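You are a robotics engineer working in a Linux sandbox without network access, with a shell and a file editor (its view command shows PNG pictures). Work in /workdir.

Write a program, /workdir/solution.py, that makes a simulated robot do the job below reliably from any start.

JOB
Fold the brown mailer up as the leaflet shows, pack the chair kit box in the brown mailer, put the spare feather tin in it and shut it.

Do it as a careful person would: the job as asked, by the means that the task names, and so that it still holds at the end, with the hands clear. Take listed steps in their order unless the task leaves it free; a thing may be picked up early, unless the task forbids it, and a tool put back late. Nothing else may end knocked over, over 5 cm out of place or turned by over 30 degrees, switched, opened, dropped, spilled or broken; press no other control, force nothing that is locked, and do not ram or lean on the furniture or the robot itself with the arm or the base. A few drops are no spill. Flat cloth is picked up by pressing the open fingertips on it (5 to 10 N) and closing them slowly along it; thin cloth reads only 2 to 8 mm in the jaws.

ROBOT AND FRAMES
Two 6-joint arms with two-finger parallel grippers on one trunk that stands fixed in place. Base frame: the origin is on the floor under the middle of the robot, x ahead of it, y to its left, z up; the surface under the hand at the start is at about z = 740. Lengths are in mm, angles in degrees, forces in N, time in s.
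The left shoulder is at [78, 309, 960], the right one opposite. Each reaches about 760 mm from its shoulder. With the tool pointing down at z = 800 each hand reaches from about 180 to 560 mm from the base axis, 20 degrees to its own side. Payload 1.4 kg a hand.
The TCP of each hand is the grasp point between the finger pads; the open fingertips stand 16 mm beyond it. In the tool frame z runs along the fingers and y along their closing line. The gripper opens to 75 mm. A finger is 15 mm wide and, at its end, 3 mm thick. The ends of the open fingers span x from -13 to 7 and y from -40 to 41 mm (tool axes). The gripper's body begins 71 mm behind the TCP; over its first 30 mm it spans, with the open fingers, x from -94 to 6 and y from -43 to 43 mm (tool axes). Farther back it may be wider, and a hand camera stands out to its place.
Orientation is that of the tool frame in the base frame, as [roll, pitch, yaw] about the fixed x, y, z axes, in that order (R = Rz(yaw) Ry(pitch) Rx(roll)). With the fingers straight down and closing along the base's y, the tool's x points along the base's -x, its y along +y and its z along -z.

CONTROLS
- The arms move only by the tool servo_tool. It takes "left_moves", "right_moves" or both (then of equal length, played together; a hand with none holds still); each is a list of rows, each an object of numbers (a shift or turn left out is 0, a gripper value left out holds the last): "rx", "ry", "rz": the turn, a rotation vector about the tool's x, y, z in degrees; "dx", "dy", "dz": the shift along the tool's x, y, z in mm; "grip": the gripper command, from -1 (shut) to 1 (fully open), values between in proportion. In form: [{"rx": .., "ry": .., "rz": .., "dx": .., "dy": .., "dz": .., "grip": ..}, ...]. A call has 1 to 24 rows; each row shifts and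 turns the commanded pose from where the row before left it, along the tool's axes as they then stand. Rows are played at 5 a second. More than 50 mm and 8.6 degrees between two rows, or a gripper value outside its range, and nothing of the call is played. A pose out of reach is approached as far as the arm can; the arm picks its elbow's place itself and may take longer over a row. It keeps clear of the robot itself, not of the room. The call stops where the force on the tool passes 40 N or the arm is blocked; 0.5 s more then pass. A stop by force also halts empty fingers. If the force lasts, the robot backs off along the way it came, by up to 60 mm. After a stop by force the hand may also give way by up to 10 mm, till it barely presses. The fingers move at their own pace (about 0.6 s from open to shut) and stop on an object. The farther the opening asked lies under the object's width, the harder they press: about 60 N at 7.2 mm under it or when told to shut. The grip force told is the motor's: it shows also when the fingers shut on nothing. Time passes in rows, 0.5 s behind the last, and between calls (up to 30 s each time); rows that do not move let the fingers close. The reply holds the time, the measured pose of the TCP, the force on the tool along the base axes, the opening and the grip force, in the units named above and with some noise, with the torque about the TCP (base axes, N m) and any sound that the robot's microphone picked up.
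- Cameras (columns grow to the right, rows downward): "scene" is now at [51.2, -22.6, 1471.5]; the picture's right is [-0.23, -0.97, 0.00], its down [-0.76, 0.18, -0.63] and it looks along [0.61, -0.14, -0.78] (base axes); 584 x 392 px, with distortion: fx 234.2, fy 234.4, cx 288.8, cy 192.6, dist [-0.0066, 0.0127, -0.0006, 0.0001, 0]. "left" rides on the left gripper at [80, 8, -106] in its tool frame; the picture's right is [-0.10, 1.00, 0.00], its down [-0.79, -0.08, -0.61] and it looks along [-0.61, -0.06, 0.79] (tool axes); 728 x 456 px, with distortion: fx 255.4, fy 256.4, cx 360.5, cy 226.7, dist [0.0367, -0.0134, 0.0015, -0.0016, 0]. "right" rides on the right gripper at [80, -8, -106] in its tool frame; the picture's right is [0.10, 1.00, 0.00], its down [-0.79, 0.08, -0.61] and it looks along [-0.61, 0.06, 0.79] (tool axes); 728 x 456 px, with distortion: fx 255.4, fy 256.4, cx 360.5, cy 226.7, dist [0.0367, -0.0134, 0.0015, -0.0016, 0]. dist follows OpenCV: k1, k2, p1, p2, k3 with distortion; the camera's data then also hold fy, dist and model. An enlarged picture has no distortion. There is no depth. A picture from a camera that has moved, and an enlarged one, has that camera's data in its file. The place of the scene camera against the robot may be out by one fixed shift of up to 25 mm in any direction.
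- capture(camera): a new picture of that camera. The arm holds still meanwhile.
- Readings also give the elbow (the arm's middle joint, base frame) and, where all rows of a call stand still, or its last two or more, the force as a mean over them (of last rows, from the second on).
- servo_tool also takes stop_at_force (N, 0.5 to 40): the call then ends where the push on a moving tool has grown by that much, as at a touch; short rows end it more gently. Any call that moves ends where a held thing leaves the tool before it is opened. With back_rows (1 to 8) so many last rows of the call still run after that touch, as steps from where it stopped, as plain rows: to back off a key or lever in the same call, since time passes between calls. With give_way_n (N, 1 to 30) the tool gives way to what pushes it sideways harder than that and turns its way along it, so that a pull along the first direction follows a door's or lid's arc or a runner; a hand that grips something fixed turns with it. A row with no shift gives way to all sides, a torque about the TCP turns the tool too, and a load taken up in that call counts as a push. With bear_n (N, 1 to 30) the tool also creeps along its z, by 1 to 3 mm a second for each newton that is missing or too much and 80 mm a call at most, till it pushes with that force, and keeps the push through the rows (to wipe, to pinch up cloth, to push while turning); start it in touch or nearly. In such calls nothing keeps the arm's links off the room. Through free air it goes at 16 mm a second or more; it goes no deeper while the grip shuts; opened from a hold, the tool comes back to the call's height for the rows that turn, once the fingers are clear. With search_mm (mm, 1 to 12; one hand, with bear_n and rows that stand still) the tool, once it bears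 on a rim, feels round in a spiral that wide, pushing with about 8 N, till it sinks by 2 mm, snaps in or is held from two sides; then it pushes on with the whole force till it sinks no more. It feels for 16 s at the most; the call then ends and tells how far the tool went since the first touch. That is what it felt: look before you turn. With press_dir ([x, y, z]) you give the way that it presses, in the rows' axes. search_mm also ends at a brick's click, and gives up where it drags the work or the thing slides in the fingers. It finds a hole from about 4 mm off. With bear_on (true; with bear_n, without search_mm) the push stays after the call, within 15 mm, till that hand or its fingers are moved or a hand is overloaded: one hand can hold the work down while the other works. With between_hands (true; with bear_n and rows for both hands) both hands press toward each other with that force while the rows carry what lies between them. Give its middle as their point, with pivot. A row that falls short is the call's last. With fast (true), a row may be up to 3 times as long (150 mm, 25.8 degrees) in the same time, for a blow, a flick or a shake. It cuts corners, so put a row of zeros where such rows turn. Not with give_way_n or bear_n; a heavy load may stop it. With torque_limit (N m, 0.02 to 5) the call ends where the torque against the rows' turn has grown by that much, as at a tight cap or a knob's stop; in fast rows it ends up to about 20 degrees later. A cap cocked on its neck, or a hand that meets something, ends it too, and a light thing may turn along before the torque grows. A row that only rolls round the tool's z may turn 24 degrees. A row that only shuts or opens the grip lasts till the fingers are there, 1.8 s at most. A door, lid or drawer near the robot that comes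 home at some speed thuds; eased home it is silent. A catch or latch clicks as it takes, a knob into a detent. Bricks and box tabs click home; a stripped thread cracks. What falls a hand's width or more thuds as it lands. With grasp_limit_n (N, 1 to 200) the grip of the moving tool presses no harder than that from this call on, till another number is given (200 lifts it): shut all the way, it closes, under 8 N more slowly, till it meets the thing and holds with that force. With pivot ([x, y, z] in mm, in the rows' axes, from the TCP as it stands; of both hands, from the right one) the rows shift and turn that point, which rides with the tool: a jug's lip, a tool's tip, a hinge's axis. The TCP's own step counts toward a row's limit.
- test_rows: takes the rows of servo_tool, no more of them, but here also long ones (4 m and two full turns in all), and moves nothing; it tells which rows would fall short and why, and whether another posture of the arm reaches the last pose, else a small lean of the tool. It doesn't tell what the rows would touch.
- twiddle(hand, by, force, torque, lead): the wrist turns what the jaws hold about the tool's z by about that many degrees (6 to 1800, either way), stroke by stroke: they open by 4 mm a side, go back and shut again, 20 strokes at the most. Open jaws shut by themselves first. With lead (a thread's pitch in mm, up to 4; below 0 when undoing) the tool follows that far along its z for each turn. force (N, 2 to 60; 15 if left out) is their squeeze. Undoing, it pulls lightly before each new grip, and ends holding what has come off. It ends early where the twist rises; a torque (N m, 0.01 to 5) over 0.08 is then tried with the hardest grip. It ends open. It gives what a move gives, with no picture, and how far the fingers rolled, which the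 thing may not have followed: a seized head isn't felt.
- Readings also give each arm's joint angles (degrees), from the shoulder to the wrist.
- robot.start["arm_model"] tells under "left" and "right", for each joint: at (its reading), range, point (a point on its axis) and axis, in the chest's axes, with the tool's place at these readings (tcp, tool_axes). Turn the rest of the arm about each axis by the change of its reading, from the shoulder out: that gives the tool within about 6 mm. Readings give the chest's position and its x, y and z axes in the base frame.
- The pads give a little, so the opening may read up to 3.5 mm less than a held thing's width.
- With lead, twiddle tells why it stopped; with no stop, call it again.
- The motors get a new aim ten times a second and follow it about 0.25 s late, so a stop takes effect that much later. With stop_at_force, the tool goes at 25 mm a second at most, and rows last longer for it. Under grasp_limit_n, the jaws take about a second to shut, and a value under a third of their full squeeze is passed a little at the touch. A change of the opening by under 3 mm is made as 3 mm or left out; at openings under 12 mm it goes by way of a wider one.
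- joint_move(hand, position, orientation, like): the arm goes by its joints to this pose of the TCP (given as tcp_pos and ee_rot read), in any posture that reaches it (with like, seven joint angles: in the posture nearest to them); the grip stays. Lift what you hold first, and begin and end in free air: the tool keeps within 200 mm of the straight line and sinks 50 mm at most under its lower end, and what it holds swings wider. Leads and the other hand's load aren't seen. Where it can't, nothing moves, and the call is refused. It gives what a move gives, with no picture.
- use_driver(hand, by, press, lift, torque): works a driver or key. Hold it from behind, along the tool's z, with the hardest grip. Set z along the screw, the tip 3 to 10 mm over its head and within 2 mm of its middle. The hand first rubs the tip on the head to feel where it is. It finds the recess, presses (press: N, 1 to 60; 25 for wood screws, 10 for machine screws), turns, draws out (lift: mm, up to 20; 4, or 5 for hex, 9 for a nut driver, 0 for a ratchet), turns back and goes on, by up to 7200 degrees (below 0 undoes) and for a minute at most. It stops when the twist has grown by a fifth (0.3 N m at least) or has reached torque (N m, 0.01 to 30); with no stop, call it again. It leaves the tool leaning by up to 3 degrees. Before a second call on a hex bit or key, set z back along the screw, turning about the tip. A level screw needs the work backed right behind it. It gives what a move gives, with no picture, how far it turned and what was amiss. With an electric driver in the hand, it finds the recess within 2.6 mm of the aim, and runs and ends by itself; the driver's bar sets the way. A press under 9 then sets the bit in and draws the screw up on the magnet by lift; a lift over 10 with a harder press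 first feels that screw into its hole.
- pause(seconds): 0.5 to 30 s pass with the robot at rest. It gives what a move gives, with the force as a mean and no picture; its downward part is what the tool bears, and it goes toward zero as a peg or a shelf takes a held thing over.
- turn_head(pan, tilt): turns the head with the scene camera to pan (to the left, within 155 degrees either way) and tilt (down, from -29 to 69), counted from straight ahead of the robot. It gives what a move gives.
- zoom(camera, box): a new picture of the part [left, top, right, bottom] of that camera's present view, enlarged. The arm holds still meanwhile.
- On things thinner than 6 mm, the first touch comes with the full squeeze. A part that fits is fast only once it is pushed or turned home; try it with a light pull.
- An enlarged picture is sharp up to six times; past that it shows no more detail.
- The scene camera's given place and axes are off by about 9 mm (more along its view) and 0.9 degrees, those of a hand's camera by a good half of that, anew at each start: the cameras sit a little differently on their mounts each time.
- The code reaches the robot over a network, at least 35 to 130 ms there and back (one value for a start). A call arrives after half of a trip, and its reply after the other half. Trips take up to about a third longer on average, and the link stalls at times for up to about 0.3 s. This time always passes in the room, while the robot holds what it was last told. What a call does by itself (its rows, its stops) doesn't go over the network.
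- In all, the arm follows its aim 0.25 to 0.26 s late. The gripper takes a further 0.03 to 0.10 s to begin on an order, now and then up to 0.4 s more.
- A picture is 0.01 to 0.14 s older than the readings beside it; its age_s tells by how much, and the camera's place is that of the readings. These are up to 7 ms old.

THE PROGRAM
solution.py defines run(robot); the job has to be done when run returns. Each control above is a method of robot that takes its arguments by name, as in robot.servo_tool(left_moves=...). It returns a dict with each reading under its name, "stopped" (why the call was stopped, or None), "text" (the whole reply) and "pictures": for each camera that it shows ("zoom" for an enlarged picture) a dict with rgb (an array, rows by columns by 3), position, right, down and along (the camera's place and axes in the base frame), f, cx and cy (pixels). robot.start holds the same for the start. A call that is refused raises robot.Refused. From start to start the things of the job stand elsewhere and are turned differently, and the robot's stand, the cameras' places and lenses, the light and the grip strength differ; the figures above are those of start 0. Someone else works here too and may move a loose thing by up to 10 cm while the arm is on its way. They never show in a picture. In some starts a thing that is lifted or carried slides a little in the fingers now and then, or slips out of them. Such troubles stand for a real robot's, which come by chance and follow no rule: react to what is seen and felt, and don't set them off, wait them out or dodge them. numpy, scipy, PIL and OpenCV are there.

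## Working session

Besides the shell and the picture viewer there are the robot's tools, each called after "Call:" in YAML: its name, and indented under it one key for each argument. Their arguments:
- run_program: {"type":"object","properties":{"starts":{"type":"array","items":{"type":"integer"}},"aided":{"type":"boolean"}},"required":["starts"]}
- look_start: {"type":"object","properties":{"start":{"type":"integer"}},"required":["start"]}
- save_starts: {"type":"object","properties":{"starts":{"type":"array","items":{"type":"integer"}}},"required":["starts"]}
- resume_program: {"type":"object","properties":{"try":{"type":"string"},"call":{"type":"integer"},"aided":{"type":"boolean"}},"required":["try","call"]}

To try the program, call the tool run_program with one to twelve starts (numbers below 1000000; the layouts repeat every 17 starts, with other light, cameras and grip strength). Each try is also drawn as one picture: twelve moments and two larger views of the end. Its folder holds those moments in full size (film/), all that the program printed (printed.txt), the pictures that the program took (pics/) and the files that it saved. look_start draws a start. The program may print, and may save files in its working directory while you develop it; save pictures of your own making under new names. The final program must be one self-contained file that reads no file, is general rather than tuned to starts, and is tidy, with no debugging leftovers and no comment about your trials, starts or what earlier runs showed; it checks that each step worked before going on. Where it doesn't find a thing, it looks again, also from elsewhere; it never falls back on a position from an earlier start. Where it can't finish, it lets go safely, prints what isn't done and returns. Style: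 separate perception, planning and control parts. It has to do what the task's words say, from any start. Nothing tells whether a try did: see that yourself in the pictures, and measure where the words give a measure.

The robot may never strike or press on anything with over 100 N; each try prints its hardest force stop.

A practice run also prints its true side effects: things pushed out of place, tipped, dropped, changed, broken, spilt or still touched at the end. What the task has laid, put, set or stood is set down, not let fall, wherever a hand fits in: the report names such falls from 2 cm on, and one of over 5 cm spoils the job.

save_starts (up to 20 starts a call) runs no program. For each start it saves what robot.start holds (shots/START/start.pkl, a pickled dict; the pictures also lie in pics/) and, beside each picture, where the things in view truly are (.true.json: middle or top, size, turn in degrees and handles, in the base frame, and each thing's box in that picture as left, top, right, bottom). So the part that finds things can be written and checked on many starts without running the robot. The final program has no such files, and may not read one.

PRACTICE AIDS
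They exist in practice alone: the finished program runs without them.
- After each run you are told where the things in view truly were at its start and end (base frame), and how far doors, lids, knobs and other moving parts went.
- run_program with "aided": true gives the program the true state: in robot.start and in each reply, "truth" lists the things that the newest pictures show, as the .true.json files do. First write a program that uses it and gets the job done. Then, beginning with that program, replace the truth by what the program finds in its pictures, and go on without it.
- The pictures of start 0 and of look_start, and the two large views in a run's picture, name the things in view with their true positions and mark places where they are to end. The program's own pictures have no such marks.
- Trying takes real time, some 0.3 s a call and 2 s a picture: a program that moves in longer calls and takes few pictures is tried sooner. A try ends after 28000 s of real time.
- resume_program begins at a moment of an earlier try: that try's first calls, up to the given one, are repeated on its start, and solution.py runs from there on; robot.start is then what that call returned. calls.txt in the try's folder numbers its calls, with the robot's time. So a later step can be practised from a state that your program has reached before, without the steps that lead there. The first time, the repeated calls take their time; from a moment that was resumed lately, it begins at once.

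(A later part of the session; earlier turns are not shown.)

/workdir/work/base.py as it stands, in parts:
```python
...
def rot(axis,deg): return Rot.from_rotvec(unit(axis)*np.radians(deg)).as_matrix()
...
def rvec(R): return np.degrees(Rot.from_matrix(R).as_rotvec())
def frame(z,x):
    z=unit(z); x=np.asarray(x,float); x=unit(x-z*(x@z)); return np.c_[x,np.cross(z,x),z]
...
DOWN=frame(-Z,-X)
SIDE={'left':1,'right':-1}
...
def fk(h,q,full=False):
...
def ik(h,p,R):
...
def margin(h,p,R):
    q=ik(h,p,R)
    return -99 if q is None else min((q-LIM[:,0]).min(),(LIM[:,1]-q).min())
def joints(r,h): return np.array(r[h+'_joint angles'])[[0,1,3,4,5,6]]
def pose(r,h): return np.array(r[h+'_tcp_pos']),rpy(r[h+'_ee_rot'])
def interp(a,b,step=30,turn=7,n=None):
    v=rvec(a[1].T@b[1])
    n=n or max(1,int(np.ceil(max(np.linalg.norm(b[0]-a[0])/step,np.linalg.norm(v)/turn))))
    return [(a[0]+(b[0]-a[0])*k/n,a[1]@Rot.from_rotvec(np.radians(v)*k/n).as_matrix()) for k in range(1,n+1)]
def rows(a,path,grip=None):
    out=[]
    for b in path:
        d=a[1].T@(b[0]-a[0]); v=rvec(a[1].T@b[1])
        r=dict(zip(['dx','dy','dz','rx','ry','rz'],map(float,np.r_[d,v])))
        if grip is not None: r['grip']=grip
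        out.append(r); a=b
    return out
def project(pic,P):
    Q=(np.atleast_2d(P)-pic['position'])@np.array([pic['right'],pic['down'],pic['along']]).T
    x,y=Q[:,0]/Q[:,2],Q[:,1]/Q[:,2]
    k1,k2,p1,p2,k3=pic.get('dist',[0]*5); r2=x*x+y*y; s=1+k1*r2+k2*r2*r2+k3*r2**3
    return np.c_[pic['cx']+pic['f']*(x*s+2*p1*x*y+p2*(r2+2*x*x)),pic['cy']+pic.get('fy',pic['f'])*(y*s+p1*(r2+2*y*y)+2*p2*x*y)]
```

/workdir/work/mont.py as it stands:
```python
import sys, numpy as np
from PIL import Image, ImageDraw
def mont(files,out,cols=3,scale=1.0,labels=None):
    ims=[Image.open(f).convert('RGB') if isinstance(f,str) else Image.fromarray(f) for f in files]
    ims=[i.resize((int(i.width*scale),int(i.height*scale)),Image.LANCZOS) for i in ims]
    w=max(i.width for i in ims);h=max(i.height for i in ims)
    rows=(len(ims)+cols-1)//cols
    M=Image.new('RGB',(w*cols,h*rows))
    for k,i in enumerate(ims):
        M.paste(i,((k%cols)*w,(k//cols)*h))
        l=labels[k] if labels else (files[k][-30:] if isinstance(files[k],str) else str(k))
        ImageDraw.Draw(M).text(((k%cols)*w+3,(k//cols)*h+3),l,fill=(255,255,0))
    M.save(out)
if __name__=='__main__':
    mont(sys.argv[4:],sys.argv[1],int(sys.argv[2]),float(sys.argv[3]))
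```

View /workdir/work/m1.png

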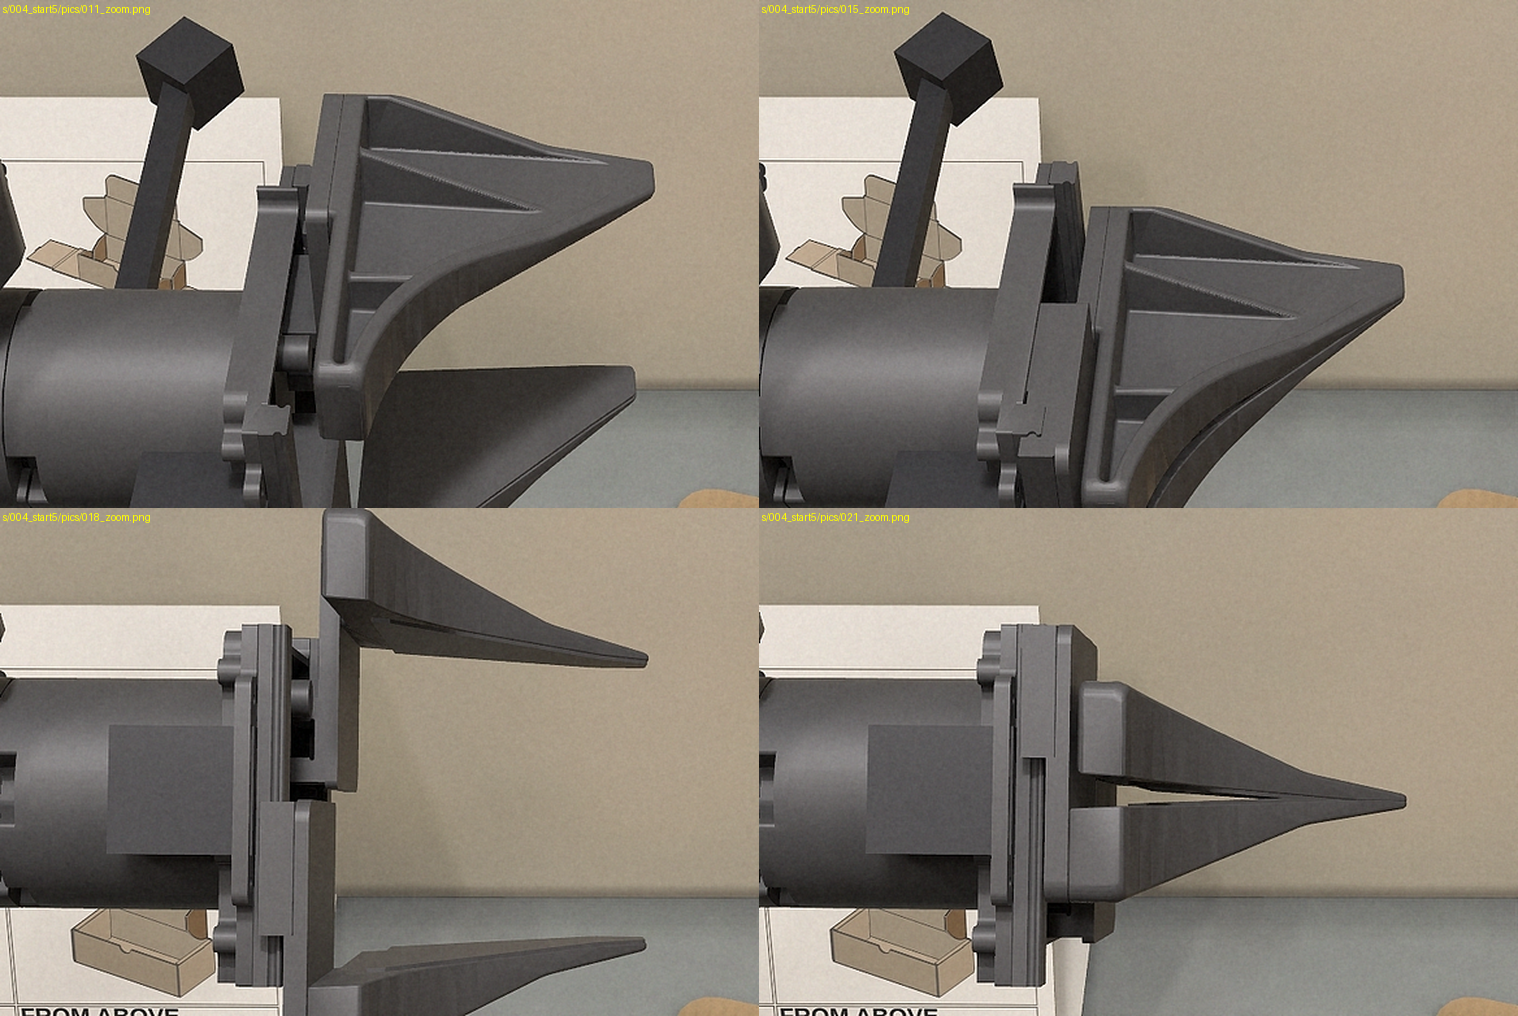

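```bash
cd /workdir; cat >> work/base.py <<'EOF'
def euler(R): return Rot.from_matrix(R).as_euler('xyz',degrees=True).tolist()
class Bot:
    def __init__(s,robot):
        s.robot=robot; s.r=robot.start
        if 'left_tcp_pos' not in s.r: s.r=robot.pause(seconds=.5)
        s.cmd={h:pose(s.r,h) for h in SIDE}; s.log=[]
    def play(s,paths,grip={},**kw):
        n=max(len(p) for p in paths.values())
        for i in range(0,n,24):
            args={}
            for h,p in paths.items():
                p=(list(p)+[p[-1]]*n)[:n][i:i+24]
                args[h+'_moves']=rows(s.cmd[h],p,grip.get(h)); s.cmd[h]=p[-1]
            s.r=s.robot.servo_tool(**args,**kw)
            if s.r['stopped']:
                for h in paths: s.cmd[h]=pose(s.r,h)
                print('STOP',s.r['stopped']); break
        return s.r
    def go(s,h,p,R=None,grip=None,step=30,turn=7,**kw):
        R=s.cmd[h][1] if R is None else R
        return s.play({h:interp(s.cmd[h],(np.array(p,float),R),step,turn)},{h:grip},**kw)
    def gojoint(s,h,p,R,grip=None):
        q0=ik(h,*s.cmd[h]);q1=ik(h,np.array(p,float),R)
        n=1
        while True:
            path=[fk(h,q0+(q1-q0)*k/n) for k in range(n+1)]
            if all(np.linalg.norm(a[0]-b[0])<40 and np.linalg.norm(rvec(a[1].T@b[1]))<8 for a,b in zip(path,path[1:])): break
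            n+=1
        return s.play({h:path[1:]},{h:grip})
    def shot(s,cam,box=None,tag=''):
        r=s.robot.capture(camera=cam) if box is None else s.robot.zoom(camera=cam,box=[float(b) for b in box])
        pic=list(r['pictures'].values())[0]
        s.log.append(dict(cam=cam,tag=tag,pic=pic,r={k:v for k,v in s.r.items() if k!='pictures'},truth=r.get('truth')))
        s.truth=r.get('truth')
        return pic
    def save(s): pickle.dump(s.log,open('log.pkl','wb'))
EOF
cat > work/e1.py <<'EOF'
def run(robot):
    B=Bot(robot)
    B.go('right',[250,-520,1000.],DOWN)
    h='left'
    robot.turn_head(pan=0,tilt=45)
    sc=B.shot('scene')
    p=sc['position']+sc['along']*420
    B.gojoint(h,p,frame([0,-1,0],sc['down']),grip=-1)
    c=project(sc,p+[0,60,30])[0]
    B.shot('scene',[c[0]-90,c[1]-60,c[0]+90,c[1]+60],'side')
    B.gojoint(h,[250,520,1000.],DOWN,grip=1)
    robot.turn_head(pan=-15,tilt=65)
    sc=B.shot('scene')
    Rm=rot(Z,-14);c0=np.array([333,-86,743.])
    c=project(sc,c0+Rm@[80,0,0])[0]
    B.shot('scene',[c[0]-120,c[1]-80,c[0]+120,c[1]+80],'all')
    for u,v in [(0,130),(0,-130),(150,80),(150,-80)]:
        c=project(sc,c0+Rm@[u,v,0])[0]
        B.shot('scene',[c[0]-69,c[1]-46,c[0]+69,c[1]+46],'part')
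    rng=np.random.default_rng(0)
    for h in ['right','left']:
        n=0
        while n<22:
            tilt=rng.uniform(0,55);az=rng.uniform(0,360);roll=rng.uniform(-180,180)
            R=rot([np.cos(np.radians(az)),np.sin(np.radians(az)),0],tilt)@rot(Z,roll)@DOWN
            p=c0+[rng.uniform(-90,120),rng.uniform(-150,120),rng.uniform(90,200)]
            cam=p+R@[80,0,-106];al=R@[-.61,0,.79]
            if margin(h,p,R)<8 or al[2]>-.75 or cam[2]<p[2] or cam[0]<200: continue
            g=cam+al*(743-cam[2])/al[2]
            if np.linalg.norm(g-c0-[50,0,0])>130: continue
            if n:
                B.go(h,B.cmd[h][0]+[0,0,40])
            B.gojoint(h,p+[0,0,40],R); B.go(h,p); B.play({h:[B.cmd[h]]}); B.shot(h,tag='cal'); n+=1
        B.go(h,B.cmd[h][0]+[0,0,60])
        B.gojoint(h,[250,520*SIDE[h],1000.],DOWN)
    B.save()
EOF
cat work/base.py work/e1.py > solution.py
```

```text
(no output)
```

Call:
run_program:
  starts: [5]

```text
start 5: the program ran to its end; ended at 278 s after 235 calls; force stops 0; side effects: none; picture: runs/005_start5/film.png
truly, at the start (base frame, mm): brown mailer middle [333.0, -86.0, 741.0], turned -104.0 degrees; chair kit box middle [415.0, 236.0, 751.0], turned 153.0 degrees; brown mailer inside top [337.0, -87.0, 743.0], turned -104.0 degrees; spare feather tin middle [224.0, 109.0, 749.0], turned 68.0 degrees; brown mailer front wall middle [252.0, -66.0, 741.0], turned to 0.0 degrees (shut 90.0, open 0.0); brown mailer back wall middle [415.0, -107.0, 741.0], turned to -0.0 degrees (shut 90.0, open 0.0); brown mailer left inner wall middle [384.0, 114.0, 741.0], turned to -0.0 degrees (shut 90.0, open 0.0); brown mailer right outer wall middle [300.0, -218.0, 741.0], turned to -0.0 degrees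 (shut 90.0, open 0.0); brown mailer right front ear middle [223.0, -185.0, 741.0], turned to -0.0 degrees (shut 90.0, open 0.0); brown mailer right back ear middle [383.0, -225.0, 741.0], turned to 0.0 degrees (shut 90.0, open 0.0); brown mailer left wall top middle [375.0, 81.0, 741.0], turned to -0.0 degrees (shut 90.0, open 0.0); brown mailer right wall top middle [291.0, -253.0, 741.0], turned to -0.0 degrees (shut 90.0, open 0.0); brown mailer left outer wall middle [366.0, 46.0, 741.0], turned to -0.0 degrees (shut 90.0, open 0.0); brown mailer left front ear middle [283.0, 53.0, 741.0], turned to -0.0 degrees (shut 90.0, open 0.0); brown mailer left back ear middle [443.0, 13.0, 741.0], turned to 0.0 degrees (shut 90.0, open 0.0); brown mailer lid middle [495.0, -127.0, 741.0], turned to -0.0 degrees (shut 90.0, open 0.0)
truly, at the end (base frame, mm): brown mailer middle [333.0, -86.0, 741.0], turned -104.0 degrees; chair kit box middle [415.0, 236.0, 751.0], turned 153.0 degrees; brown mailer inside top [337.0, -87.0, 743.0], turned -104.0 degrees; spare feather tin middle [224.0, 109.0, 749.0], turned 68.0 degrees; brown mailer right inner wall middle [282.0, -287.0, 741.0], turned to -0.0 degrees (shut 90.0, open 0.0); brown mailer right wall top middle [291.0, -253.0, 741.0], turned to -0.0 degrees (shut 90.0, open 0.0); brown mailer right outer wall middle [300.0, -218.0, 741.0], turned to -0.0 degrees (shut 90.0, open 0.0); brown mailer right back ear middle [383.0, -225.0, 741.0], turned to 0.0 degrees (shut 90.0, open 0.0); brown mailer right front ear middle [223.0, -185.0, 741.0], turned to -0.0 degrees (shut 90.0, open 0.0); mailer leaflet middle [597.0, 348.0, 873.0], turned -90.0 degrees; brown mailer right lid wing middle [466.0, -239.0, 741.0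], turned to 0.0 degrees (shut 90.0, open 0.0)
truly, parts that move: brown mailer front wall turns from 90 (shut) to 0 (open) degrees: 0 at the start, 0 to 0 on the way, 0 at the end; brown mailer back wall turns from 90 (shut) to 0 (open) degrees: -0 at the start, -0 to -0 on the way, -0 at the end; brown mailer left inner wall turns from 90 (shut) to 0 (open) degrees: -0 at the start, -0 to -0 on the way, -0 at the end; brown mailer right outer wall turns from 90 (shut) to 0 (open) degrees: -0 at the start, -0 to -0 on the way, -0 at the end; brown mailer right front ear turns from 90 (shut) to 0 (open) degrees: -0 at the start, -0 to -0 on the way, -0 at the end; brown mailer right back ear turns from 90 (shut) to 0 (open) degrees: 0 at the start, 0 to 0 on the way, 0 at the end; brown mailer left wall top turns from 90 (shut) to 0 (open) degrees: -0 at the start, -0 to -0 on the way, -0 at the end; brown mailer right wall top turns from 90 (shut) to 0 (open) degrees: -0 at the start, -0 to -0 on the way, -0 at the end
```

```bash
cd /workdir; ls runs/005_start5 ; python3 work/mont.py work/m1.png 3 1 runs/005_start5/pics/*zoom.png
```

```text
calls.txt
film
film.png
log.pkl
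pics
printed.txt
solution.py
```

View /workdir/work/m1.png

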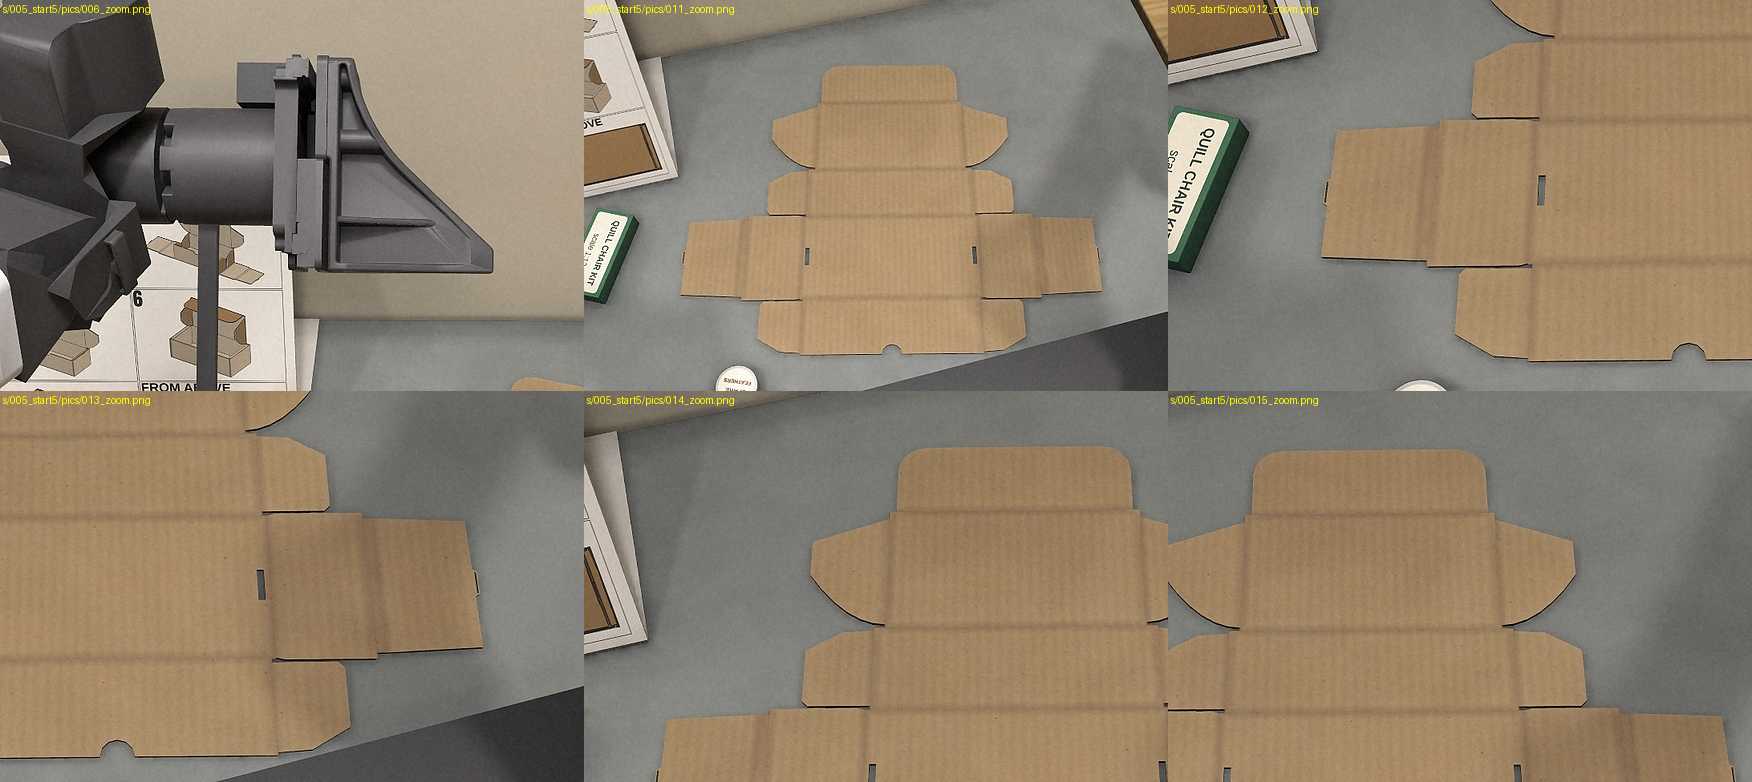

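```bash
cd /workdir; cat > work/t.py <<'EOF'
exec(open('/workdir/work/base.py').read())
L=pickle.load(open('/workdir/runs/005_start5/log.pkl','rb'))
Rm=rot(Z,-14);c0=np.array([333,-86,743.])
S=3
us=np.arange(300,-140,-1/S);vs=np.arange(260,-260,-1/S)
V,U=np.meshgrid(vs,us)
P=c0+np.c_[U.ravel(),V.ravel(),0*U.ravel()]@Rm.T
acc=np.zeros(U.shape+(3,));w=np.zeros(U.shape)
for e in L:
    if e['tag'] in('all','part'):
        px=project(e['pic'],P).astype(np.float32).reshape(U.shape+(2,))
        im=cv2.remap(e['pic']['rgb'],px[...,0],px[...,1],cv2.INTER_CUBIC)
        ok=(px[...,0]>2)&(px[...,0]<580)&(px[...,1]>2)&(px[...,1]<387)
        ww=ok*(1 if e['tag']=='part' else .01)
        acc+=im*ww[...,None];w+=ww
im=(acc/np.maximum(w,1e-6)[...,None]).astype(np.uint8)
cv2.imwrite('/workdir/work/rect_raw.png',im[...,::-1])
for u in range(-140,301,20):
    y=int((300-u)*S);cv2.line(im,(0,y),(15,y),(255,255,0));cv2.putText(im,str(u),(16,y+4),0,.4,(255,255,0))
for v in range(-260,261,20):
    x=int((260-v)*S);cv2.line(im,(x,0),(x,15),(255,255,0));cv2.putText(im,str(v),(x-12,28),0,.4,(255,255,0))
cv2.imwrite('/workdir/work/m1.png',im[...,::-1])
e=[e for e in L if e['tag']=='side'][0]
p,R=pose(e['r'],'left')
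zs=np.arange(-260,30,.25);xs=np.arange(-110,100,.25)
ZZ,XX=np.meshgrid(zs,xs)
px=project(e['pic'],p+np.c_[XX.ravel(),0*XX.ravel(),ZZ.ravel()]@R.T).astype(np.float32).reshape(ZZ.shape+(2,))
im=cv2.remap(e['pic']['rgb'],px[...,0],px[...,1],cv2.INTER_CUBIC)
for z in range(-260,30,20):
    x=int((z+260)*4);cv2.line(im,(x,0),(x,840),(255,255,0));cv2.putText(im,str(z),(x+2,12),0,.4,(255,0,0))
for z in range(-100,100,20):
    y=int((z+110)*4);cv2.line(im,(0,y),(1160,y),(255,255,0));cv2.putText(im,str(z),(2,y-2),0,.4,(255,0,0))
cv2.imwrite('/workdir/work/m2.png',im[...,::-1])
EOF
python3 work/t.py
```

```text
(no output)
```

View /workdir/work/m1.png

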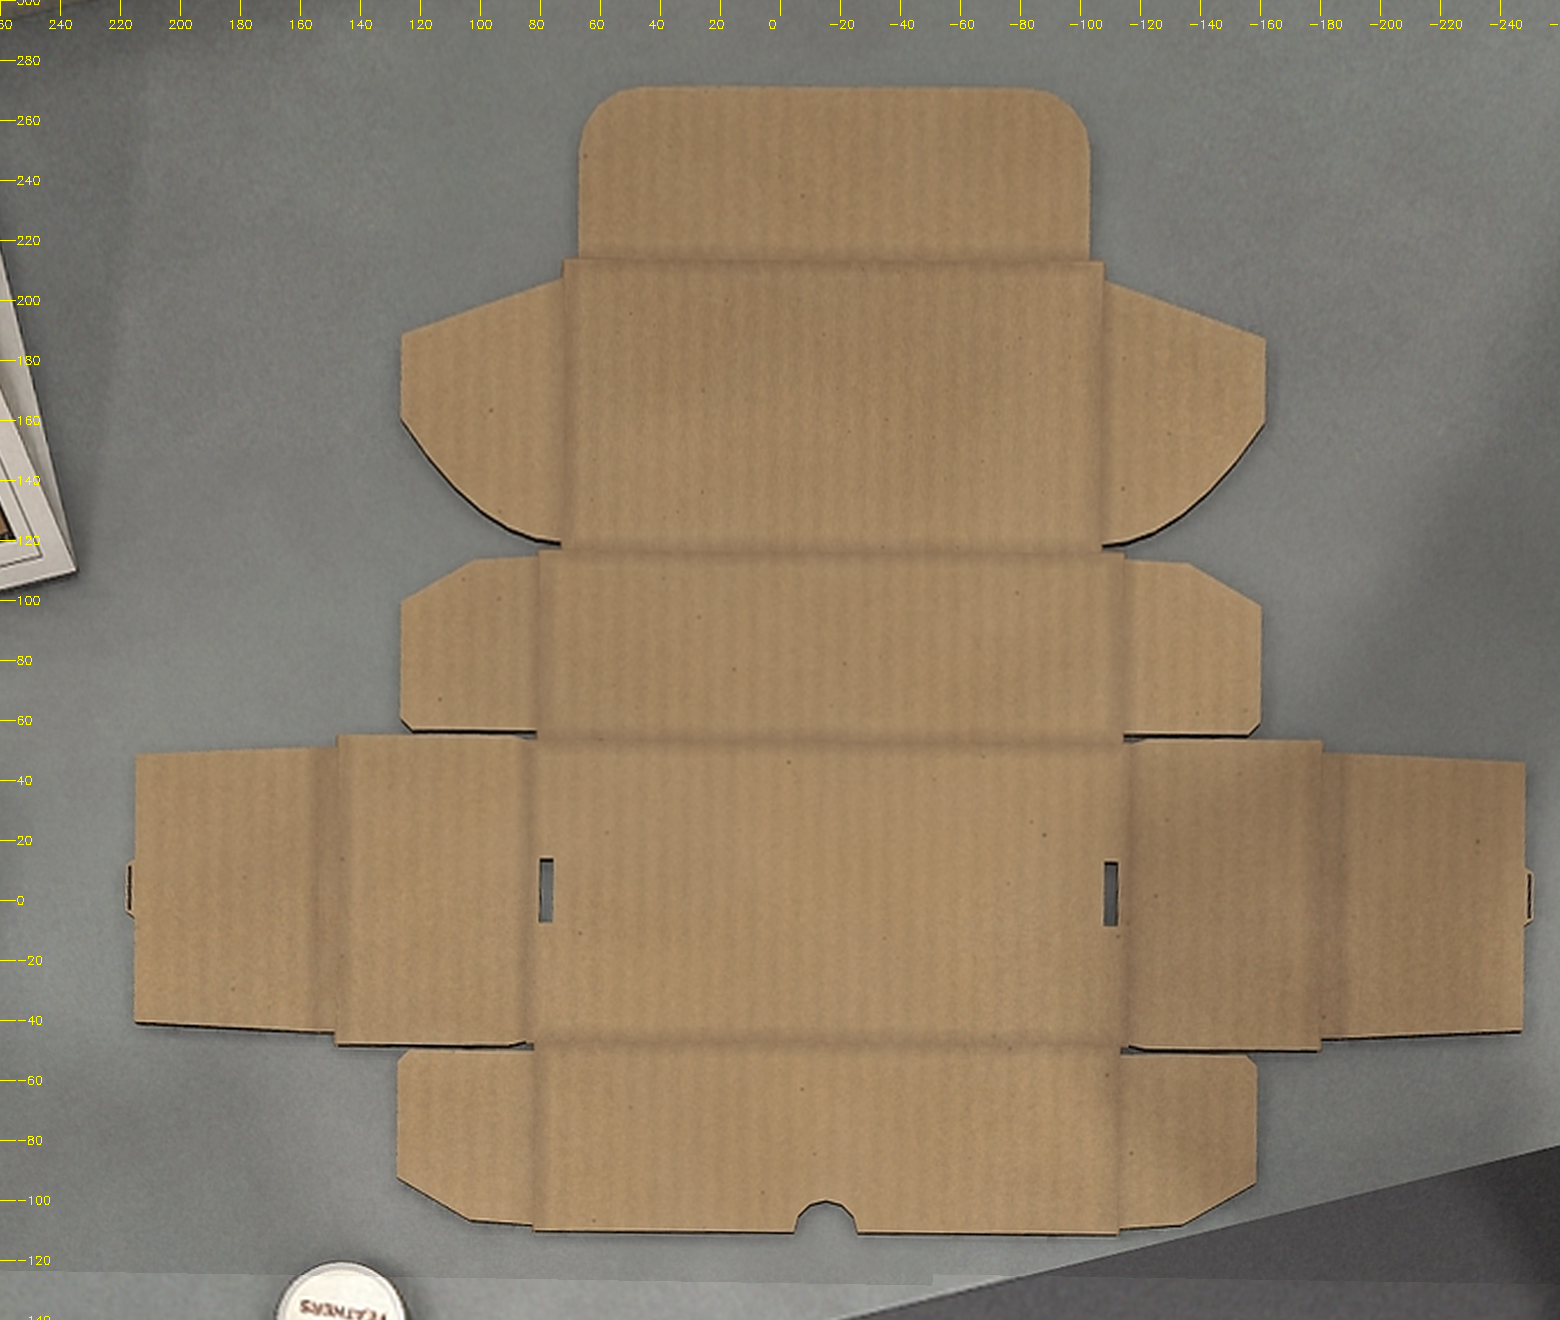

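View /workdir/work/m2.png

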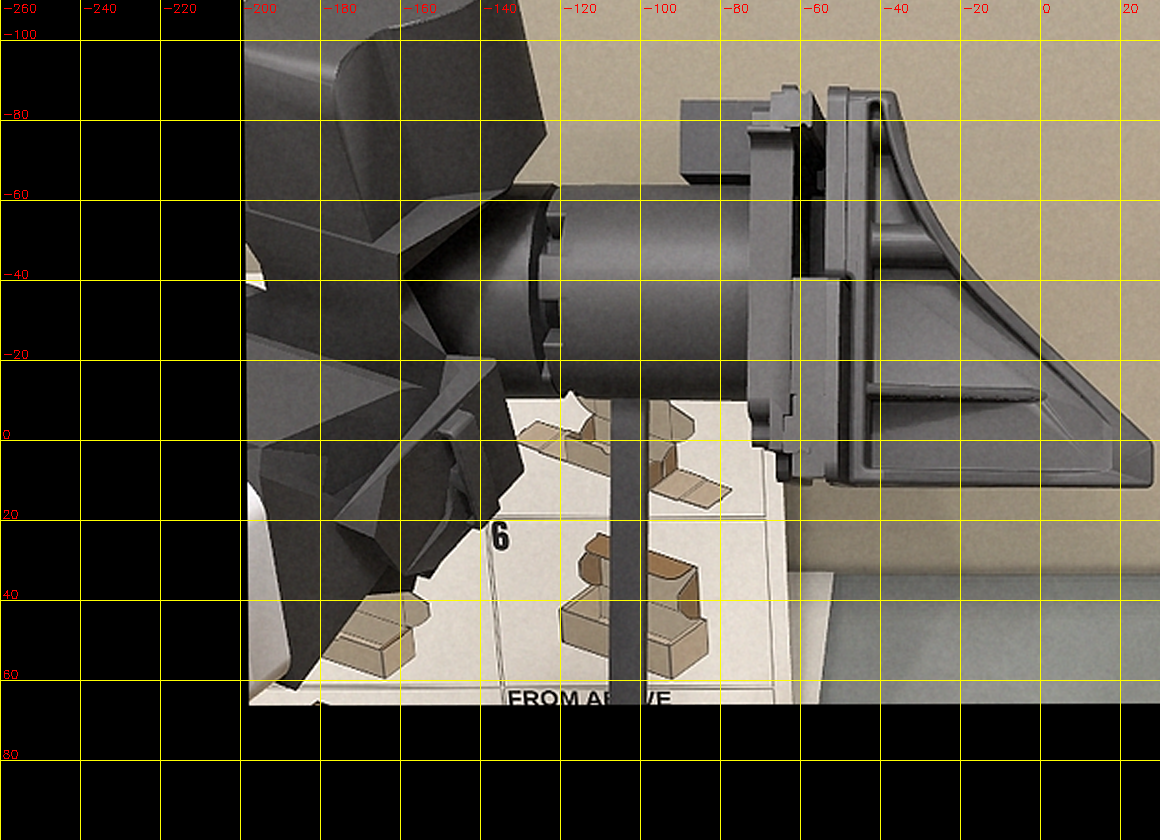

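```bash
cd /workdir
cat > work/t.py <<'EOF'
import numpy as np
from scipy.optimize import least_squares
np.set_printoptions(precision=1,suppress=True)
D=dict(notch=[(794,1232),(858,1233)],fw=[(533,1231),(1119,1234)],fe0=[(533,1225),(1119,1229)],fe1=[(471,1220),(1183,1225)],fe2=[(397,1177),(1256,1182)],fe3=[(398,1063),(1257,1067)],fe4=[(409,1050),(1246,1055)],fe5=[(533,1049),(1121,1053)],
ow0=[(335,1044),(1321,1049)],st0=[(335,1030),(1321,1037)],iw0=[(135,1021),(1522,1030)],tab0=[(135,918),(1523,926)],tab1=[(125,912),(1533,921)],tab2=[(125,865),(1533,873)],tab3=[(135,860),(1524,868)],iw1=[(136,754),(1526,763)],st1=[(337,747),(1323,753)],ow1=[(337,735),(1323,741)],
be5=[(538,730),(1124,734)],be4=[(412,729),(1249,734)],be3=[(400,717),(1261,722)],be2=[(401,603),(1261,606)],be1=[(475,560),(1188,564)],be0=[(539,556),(1124,560)],bw=[(539,550),(1124,553)],w0=[(562,541),(1103,544)],w1=[(400,417),(1266,422)],w2=[(402,334),(1266,339)],w3=[(563,278),(1104,282)],lid=[(564,259),(1103,262)],t0=[(579,259),(1089,262)],t1=[(579,155),(1090,157)],t2=[(648,86),(1022,89)],
s0=[(539,922),(1118,926)],s1=[(553,858),(1104,861)])
def H(h,p):
    p=(np.array(p,float)-[828,893])/3; x,y=-p[...,1],-p[...,0]
    w=1+h[6]*x/1000+h[7]*y/1000
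    return np.stack([(h[0]*x+h[1]*y+h[2])/w,(h[3]*x+h[4]*y+h[5])/w],-1)
def res(h):
    T={k:H(h,v) for k,v in D.items()};r=[]
    for a,b in T.values(): r+=[a[0]-b[0],a[1]+b[1]]
    M={k:(a+b*[1,-1])/2 for k,(a,b) in T.items()}
    for a,b in [('ow0','ow1'),('st0','st1'),('iw0','iw1'),('tab0','tab3'),('fe0','be0'),('fe1','be1'),('fe2','be2'),('fe3','be3')]:
        r+=list(M[a]-M[b]*[-1,1])
    r+=[3*(M['ow0'][1]-168.4),3*(M['ow1'][1]-168.4),M['fw'][1]-100,M['bw'][1]-100,M['lid'][1]-92.3,3*(M['bw'][0]-116.5),M['lid'][0]-216.5]
    return r
s=least_squares(res,[1,0,0,0,1,0,0,0]);print(np.std(s.fun),s.fun[-7:])
for k,v in D.items():
    a,b=H(s.x,v);print(k,(a+b*[1,-1])/2,end='; ')
print(H(s.x,[(826,1201),(535,538),(508,526),(482,509),(457,488),(430,458),(600,106)]))
EOF
python3 work/t.py;  python3 work/mont.py work/m1.png 4 .62 $(ls runs/005_start5/pics/*right.png | sed -n 2,9p) $(ls runs/005_start5/pics/*left.png | sed -n 2,5p)
```

```text
0.23494980206265467 [ 0.1 -0.   0.1 -0.1 -0.3  0.2 -0.4]
notch [-116.4   10.9]; fw [-116.4  100.1]; fe0 [-114.6  100.1]; fe1 [-113.   121.6]; fe2 [-98.3 146.7]; fe3 [-59.1 146.7]; fe4 [-54.8 143. ]; fe5 [-54.3 100.4]; ow0 [-52.8 168.4]; st0 [-48.3 168.4]; iw0 [-45.6 236.9]; tab0 [-10.2 237.1]; tab1 [ -8.3 240.5]; tab2 [  8.  240.5]; tab3 [  9.7 237.2]; iw1 [ 45.8 237.4]; st1 [ 48.7 168.4]; ow1 [ 52.8 168.4]; be5 [ 54.8 100.1]; be4 [ 55.  142.9]; be3 [ 59.1 147. ]; be2 [ 98.4 146.9]; be1 [113.  121.8]; be0 [114.4  99.9]; bw [116.6  99.9]; w0 [119.7  92.4]; w1 [161.7 147.9]; w2 [190.1 147.5]; w3 [209.4  92.4]; lid [216.1  92. ]; t0 [216.1  87.1]; t1 [251.8  87.3]; t2 [275.3  63.9]; s0 [-10.9  98.9]; s1 [11.2 94.1]; [[-105.7    0.1]
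 [ 120.6  101.3]
 [ 124.7  110.6]
 [ 130.4  119.5]
 [ 137.6  128.1]
 [ 147.8  137.4]
 [ 268.5   80.3]]
```

View /workdir/work/m1.png

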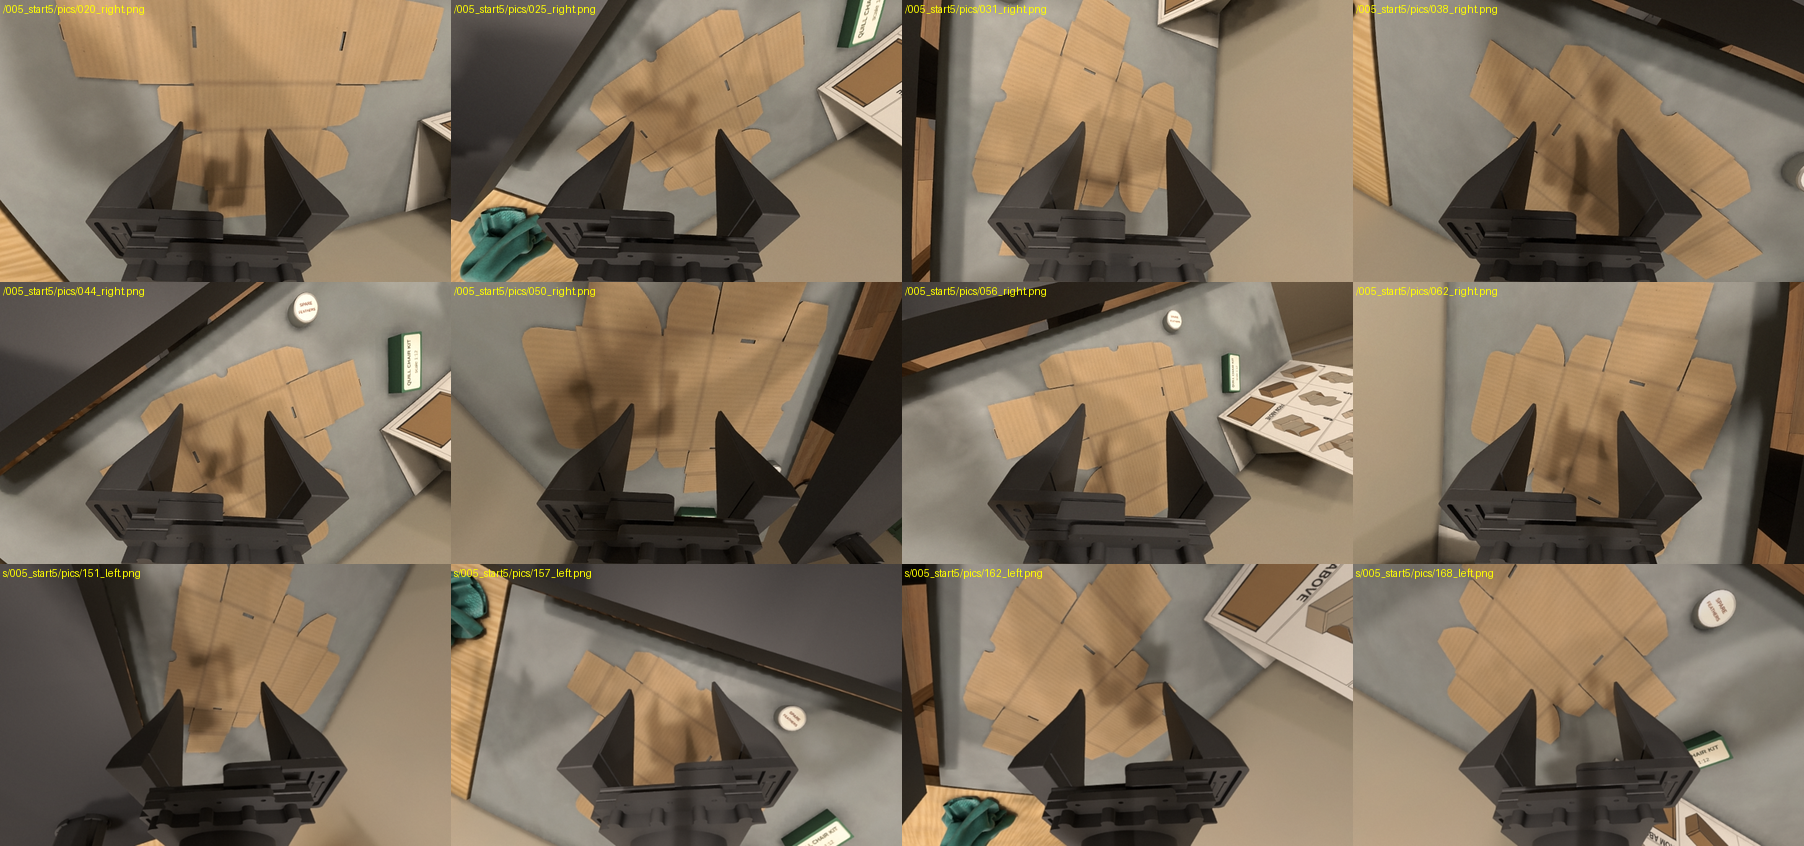

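```bash
cd /workdir; cat > work/vis.py <<'EOF'
from scipy import ndimage as ndi
from scipy.optimize import least_squares
HALF=[(-105.7,0),(-107.1,5.4),(-111,9.4),(-116.4,10.9),(-116.4,100),(-114.5,100),(-113,121.7),(-98.3,146.8),(-59.1,146.8),(-52.8,146.8),(-52.8,168.4),(-48.5,168.4),(-45.7,237.2),(-10,237.2),(-8.2,240.5),(8.2,240.5),(10,237.2),(45.7,237.2),(48.5,168.4),(52.8,168.4),(52.8,146.8),(59.1,146.8),(98.3,146.8),(113,121.7),(114.5,100),(120.4,100),(124.7,110.6),(130.4,119.5),(137.6,128.1),(147.8,137.4),(161.7,147.7),(190.1,147.7),(209.4,92.3),(216.3,92.3),(216.3,87.2),(251.8,87.2),(260.8,85.4),(268.5,80.4),(273.5,72.8),(275.3,63.9)]
OUTLINE=np.array(HALF+[(u,-v) for u,v in HALF[:0:-1]])
def edge_samples(poly,step=5,least=9):
    P=[];N=[]
    sgn=np.sign(np.sum(poly[:,0]*np.roll(poly[:,1],-1)-poly[:,1]*np.roll(poly[:,0],-1)))
    for a,b in zip(poly,np.roll(poly,-1,0)):
        l=np.linalg.norm(b-a)
        if l<least: continue
        d=(b-a)/l
        for t in np.linspace(3,l-3,max(2,int(l/step))): P.append(a+d*t);N.append(sgn*np.array([d[1],-d[0]]))
    return np.c_[P,np.zeros(len(P))],np.c_[N,np.zeros(len(P))]
EP,EN=edge_samples(OUTLINE)
def sample(im,px): return cv2.remap(im,px[...,0].astype(np.float32),px[...,1].astype(np.float32),cv2.INTER_LINEAR,borderValue=np.nan)
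def brownness(rgb,grey):
    im=rgb.astype(np.float32)/grey.astype(np.float32)
    return im[...,0]-im[...,2],im.mean(2)
def find_edges(F,Lum,px,n,reach):
    ts=np.arange(-reach-4,reach+4.01,.5)
    S=px[:,None]+n[:,None]*ts[None,:,None]
    f=sample(F,S);l=sample(Lum,S);c=f/(l+.05)
    k=6
    score=np.minimum(c[:,:-2*k],.5)-np.maximum(c[:,2*k:],0)
    ok=(c[:,:-2*k]>.25)&(np.abs(c[:,2*k:])<.18)&(l[:,2*k:]>.5*l[:,:-2*k])
    g=(f[:,k-2:-k-2]-f[:,k+2:f.shape[1]-k+2])/(l[:,:-2*k]+.05)
    g=np.nan_to_num(np.where(ok,g,0)); tt=ts[k:-k]
    i=np.argmax(g*(1-.5*np.abs(tt)/(reach+1)),1); j=np.arange(len(px))
    good=g[j,i]>.08
    hi=f[j,i];lo=f[j,i+2*k]
    seg=np.stack([f[j,i+m] for m in range(2*k+1)],1)
    fr=np.clip((seg-lo[:,None])/(hi-lo+1e-6)[:,None],0,1)
    t=ts[i]+.5*(fr.sum(1)-.5)
    return good&np.isfinite(t),np.nan_to_num(t)
def apply(T,P): return P@T[1].T+T[0]
def fit_pose(pic,T,F,Lum,reaches=(40,25,15,8,4,3),P=EP,N=EN):
    for reach in reaches:
        W=apply(T,P);front=(W-pic['position'])@pic['along']>.35*np.linalg.norm(W-pic['position'],axis=1)
        px=project(pic,W);n=project(pic,apply(T,P+N))-px;tg=project(pic,apply(T,P+np.cross(N,Z)))-px
        m=np.c_[tg[:,1],-tg[:,0]];m/=np.linalg.norm(m,axis=1)[:,None];m*=np.sign((m*n).sum(1))[:,None]
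        good,t=find_edges(F,Lum,px,m,reach);good&=front
        tgt=(px+m*t[:,None])[good];mg=m[good];c=pic['position']
        def moved(x):
            R=Rot.from_rotvec(np.radians(x[3:])).as_matrix(); return R@(T[0]-c)+c+x[:3],R@T[1]
        def res(x): return np.r_[((project(pic,apply(moved(x),P[good]))-tgt)*mg).sum(1),x*.01*reach]
        s=least_squares(res,np.zeros(6),loss='cauchy',f_scale=max(.5,reach/6));T=moved(s.x)
    e=s.fun[:-6]
    return T,good.sum(),np.median(np.abs(e)),tgt
def table_grey(rgb):
    im=rgb.reshape(-1,3).astype(float);l=im.mean(1);c=(im[:,0]-im[:,2])/(l+1)
    m=(l>80)&(l<190)&(c<.15)
    return np.median(im[m],0)
EOF
cat > work/t.py <<'EOF'
exec(open('/workdir/work/base.py').read());exec(open('/workdir/work/vis.py').read())
import sys;sys.path.insert(0,'/workdir/work');from mont import mont
L=pickle.load(open('/workdir/runs/005_start5/log.pkl','rb'))
T0=(np.array([333,-86,743.]),rot(Z,-14.2))
out=[];ims=[]
for e in L:
    if e['tag']!='cal':continue
    pic=e['pic'];F,Lum=brownness(pic['rgb'],table_grey(pic['rgb']))
    T,n,err,tg=fit_pose(pic,T0,F,Lum)
    D=T0[1]@T[1].T;d=T0[0]-D@T[0]
    p,R=pose(e['r'],e['cam'])
    print(e['cam'][0],n,round(err,2),joints(e['r'],e['cam']),'dp',D@p+d-p,'dR',rvec(D))
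    out.append(dict(h=e['cam'],q=joints(e['r'],e['cam']),p=p,R=R,D=D,d=d,n=n,err=err,cam=pic['position']))
    im=pic['rgb'].copy()
    for q in project(pic,apply(T,EP)):
        if abs(q).max()<2000: cv2.circle(im,tuple(q.round().astype(int)),1,(255,0,0),-1)
    ims.append(im)
pickle.dump(out,open('/workdir/work/cal5.pkl','wb'))
mont(ims[:4]+ims[-4:],'/workdir/work/m1.png',4,.6)
EOF
python3 work/t.py
```

```text
r 169 0.16 [10.9 48.1 73.9 70.7 77.  27.1] dp [-0.  -4.7  0.6] dR [-0.4  2.9 -0.7]
r 259 0.17 [ 37.5   0.1 116.   54.1  84.2  86.6] dp [  0.6 -11.2  -8.3] dR [-2.1  2.7 -0.5]
r 236 0.2 [ 10.6  -4.  138.5  14.5  57.  104. ] dp [  2.4  -1.4 -10.4] dR [-0.4  3.5 -0.3]
r 173 0.18 [ 39.9  33.8 100.6  64.2  96.5  26.3] dp [  4.4 -12.3   1.1] dR [-1.9  2.5 -1. ]
r 171 0.11 [ 19.5  16.4 120.3  51.7  60.3  56.1] dp [ 1.7 -4.6 -1.5] dR [-1.   2.8 -0.6]
r 200 0.24 [ 27.2  47.3  66.4  73.5  89.2 -50.3] dp [ 2.2 -9.5 -2.1] dR [-1.3  3.1 -0.8]
r 201 0.15 [ 2.4 28.9 94.  79.8 55.3 21.6] dp [3.3 0.4 3.4] dR [-0.1  3.  -0.7]
r 192 0.17 [ 51.6  41.1  88.8  65.4 124.9 -27. ] dp [  8.8 -13.3  -0.7] dR [-2.4  2.1 -0.8]
r 206 0.3 [ 33.1  19.6 115.4  41.7 100.6 -71.2] dp [ 3.2 -9.9 -5. ] dR [-1.6  3.2 -0.5]
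r 167 0.21 [ 37.3  10.8 120.   45.5  91.9 -78.3] dp [  2.9 -11.   -6.2] dR [-1.9  3.1 -0.5]
r 172 0.13 [26.5 37.7 80.5 58.8 82.9 50.1] dp [-1.4 -9.1 -4.6] dR [-1.5  3.  -0.4]
r 173 0.15 [45.6 31.3 98.4 48.1 83.6 33.6] dp [  3.  -14.7  -4.9] dR [-2.6  2.5 -0.4]
r 154 0.08 [ 38.8  43.6  75.   62.   94.5 -46. ] dp [  2.1 -12.7  -3.9] dR [-2.   2.9 -0.5]
r 179 0.14 [45.  40.5 78.2 67.2 92.3  0.6] dp [  4.8 -14.1  -2.5] dR [-2.4  2.4 -0.7]
r 209 0.13 [ 61.7  46.9  69.6  78.3 116.8 -63.4] dp [  9.9 -15.2  -3.9] dR [-2.9  1.6 -0.9]
r 150 0.16 [  55.    40.   109.5    3.1  136.8 -105.3] dp [ 11.9 -10.7 -11.9] dR [-2.8  2.2  0.2]
r 261 0.25 [ 23.7  14.5 104.   48.2  93.7 -69.7] dp [ 0.8 -6.8 -7.5] dR [-1.1  3.5 -0.3]
r 212 0.15 [ 33.4  12.2 115.2  50.5  94.1 -44.8] dp [  2.3 -10.5  -3.8] dR [-1.7  3.1 -0.6]
r 167 0.11 [ 16.7  25.5 106.7  56.5  49.6  56.8] dp [ 4.  -3.9 -1. ] dR [-0.8  3.4 -0.5]
r 138 0.13 [36.9 44.2 70.7 78.9 62.7 74.4] dp [ 4.3 -9.8 -2.2] dR [-2.   2.9 -0.6]
r 178 0.14 [ 18.7  -2.2 137.2  39.1  58.   77.9] dp [ 1.2 -3.8 -4.5] dR [-1.1  3.2 -0.5]
r 200 0.18 [ 30.1  35.   72.1  77.7  87.1 -79. ] dp [ 2.2 -9.8 -4.9] dR [-1.4  3.1 -0.8]
l 220 0.1 [ 68.5  38.   68.6  71.3 105.8 -13.1] dp [1.1 5.4 1.7] dR [ 1.3 -1.3  1.5]
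l 123 0.11 [46.9 41.9 71.6 72.6 55.6 66.1] dp [ 1.1  7.3 -2.2] dR [ 2.9 -0.3  1. ]
l 223 0.13 [ 43.1  44.3  59.5  74.   95.8 -12.8] dp [-0.7  4.8  3.9] dR [ 1.4 -0.5  1.5]
l 185 0.19 [28.3 45.7 66.1 70.5 66.  59.6] dp [-1.   4.6  2.6] dR [2.6 0.7 1.3]
l 172 0.15 [47.7 59.4 46.3 74.8 89.3 24.1] dp [0.5 7.4 1.2] dR [ 1.9 -0.5  1.5]
l 215 0.13 [ 63.6  45.5  55.8  77.2 105.4 -48.9] dp [2.3 4.9 2.1] dR [ 1.1 -0.8  1.4]
l 213 0.16 [53.1 50.4 58.4 76.6 92.6 63. ] dp [0.1 6.1 1.1] dR [ 2.2 -1.   1.3]
l 185 0.1 [ 39.   30.2 102.9  52.1  64.9  46.5] dp [1.8 7.5 2.6] dR [ 2.7 -0.   1.2]
l 228 0.1 [ 56.7  34.5  71.3  71.7 105.   -9.2] dp [0.6 6.  3.3] dR [ 1.2 -1.1  1.5]
l 203 0.18 [41.5 43.3 64.4 79.3 78.6 10.5] dp [2.  5.9 2.7] dR [ 2.1 -0.7  1.4]
l 125 0.12 [43.  44.5 91.2 24.3 48.  68.8] dp [ 2.4 10.  -2.6] dR [3.1 1.3 1.3]
l 231 0.15 [40.6 43.8 65.7 69.9 81.2 39.8] dp [-0.6  6.3  1.6] dR [ 2.3 -0.2  1.5]
l 162 0.11 [ 56.3  35.3 107.8   1.  132.6 -96.6] dp [-0.9  4.4  1.1] dR [ 0.1 -0.   0.5]
l 155 0.14 [ 57.4  43.3  70.8  54.4  95.5 -85.2] dp [3.  7.2 0.8] dR [1.  0.3 1.6]
l 190 0.16 [22.9 40.6 79.  60.9 58.  58.7] dp [-1.5  4.6  2.3] dR [2.4 1.2 1.1]
l 227 0.2 [43.  38.9 74.3 62.5 68.9 17.3] dp [1.3 8.2 0.6] dR [ 2.3 -0.   1.6]
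l 233 0.13 [ 49.3  46.7  54.   79.2  89.2 -49.6] dp [2.6 5.4 2.8] dR [ 1.4 -0.4  1.6]
l 257 0.12 [51.9 27.2 89.1 62.5 97.6 18. ] dp [0.5 6.7 3.4] dR [ 1.7 -0.9  1.6]
l 201 0.11 [ 42.9  52.   51.5  72.5  91.2 -37.8] dp [0.6 5.3 3.2] dR [ 1.4 -0.2  1.5]
l 255 0.13 [ 73.6  19.7 121.9  27.  132.  -87.2] dp [1.3 4.2 2.2] dR [ 0.5 -0.6  0.8]
l 199 0.12 [43.2 55.4 49.  71.8 82.9 31.5] dp [-1.   7.8  0.5] dR [ 2.1 -0.3  1.4]
l 103 0.09 [43.1 58.8 55.1 51.  71.  62.8] dp [-1.6  9.6 -2.1] dR [2.4 0.5 1.5]
```

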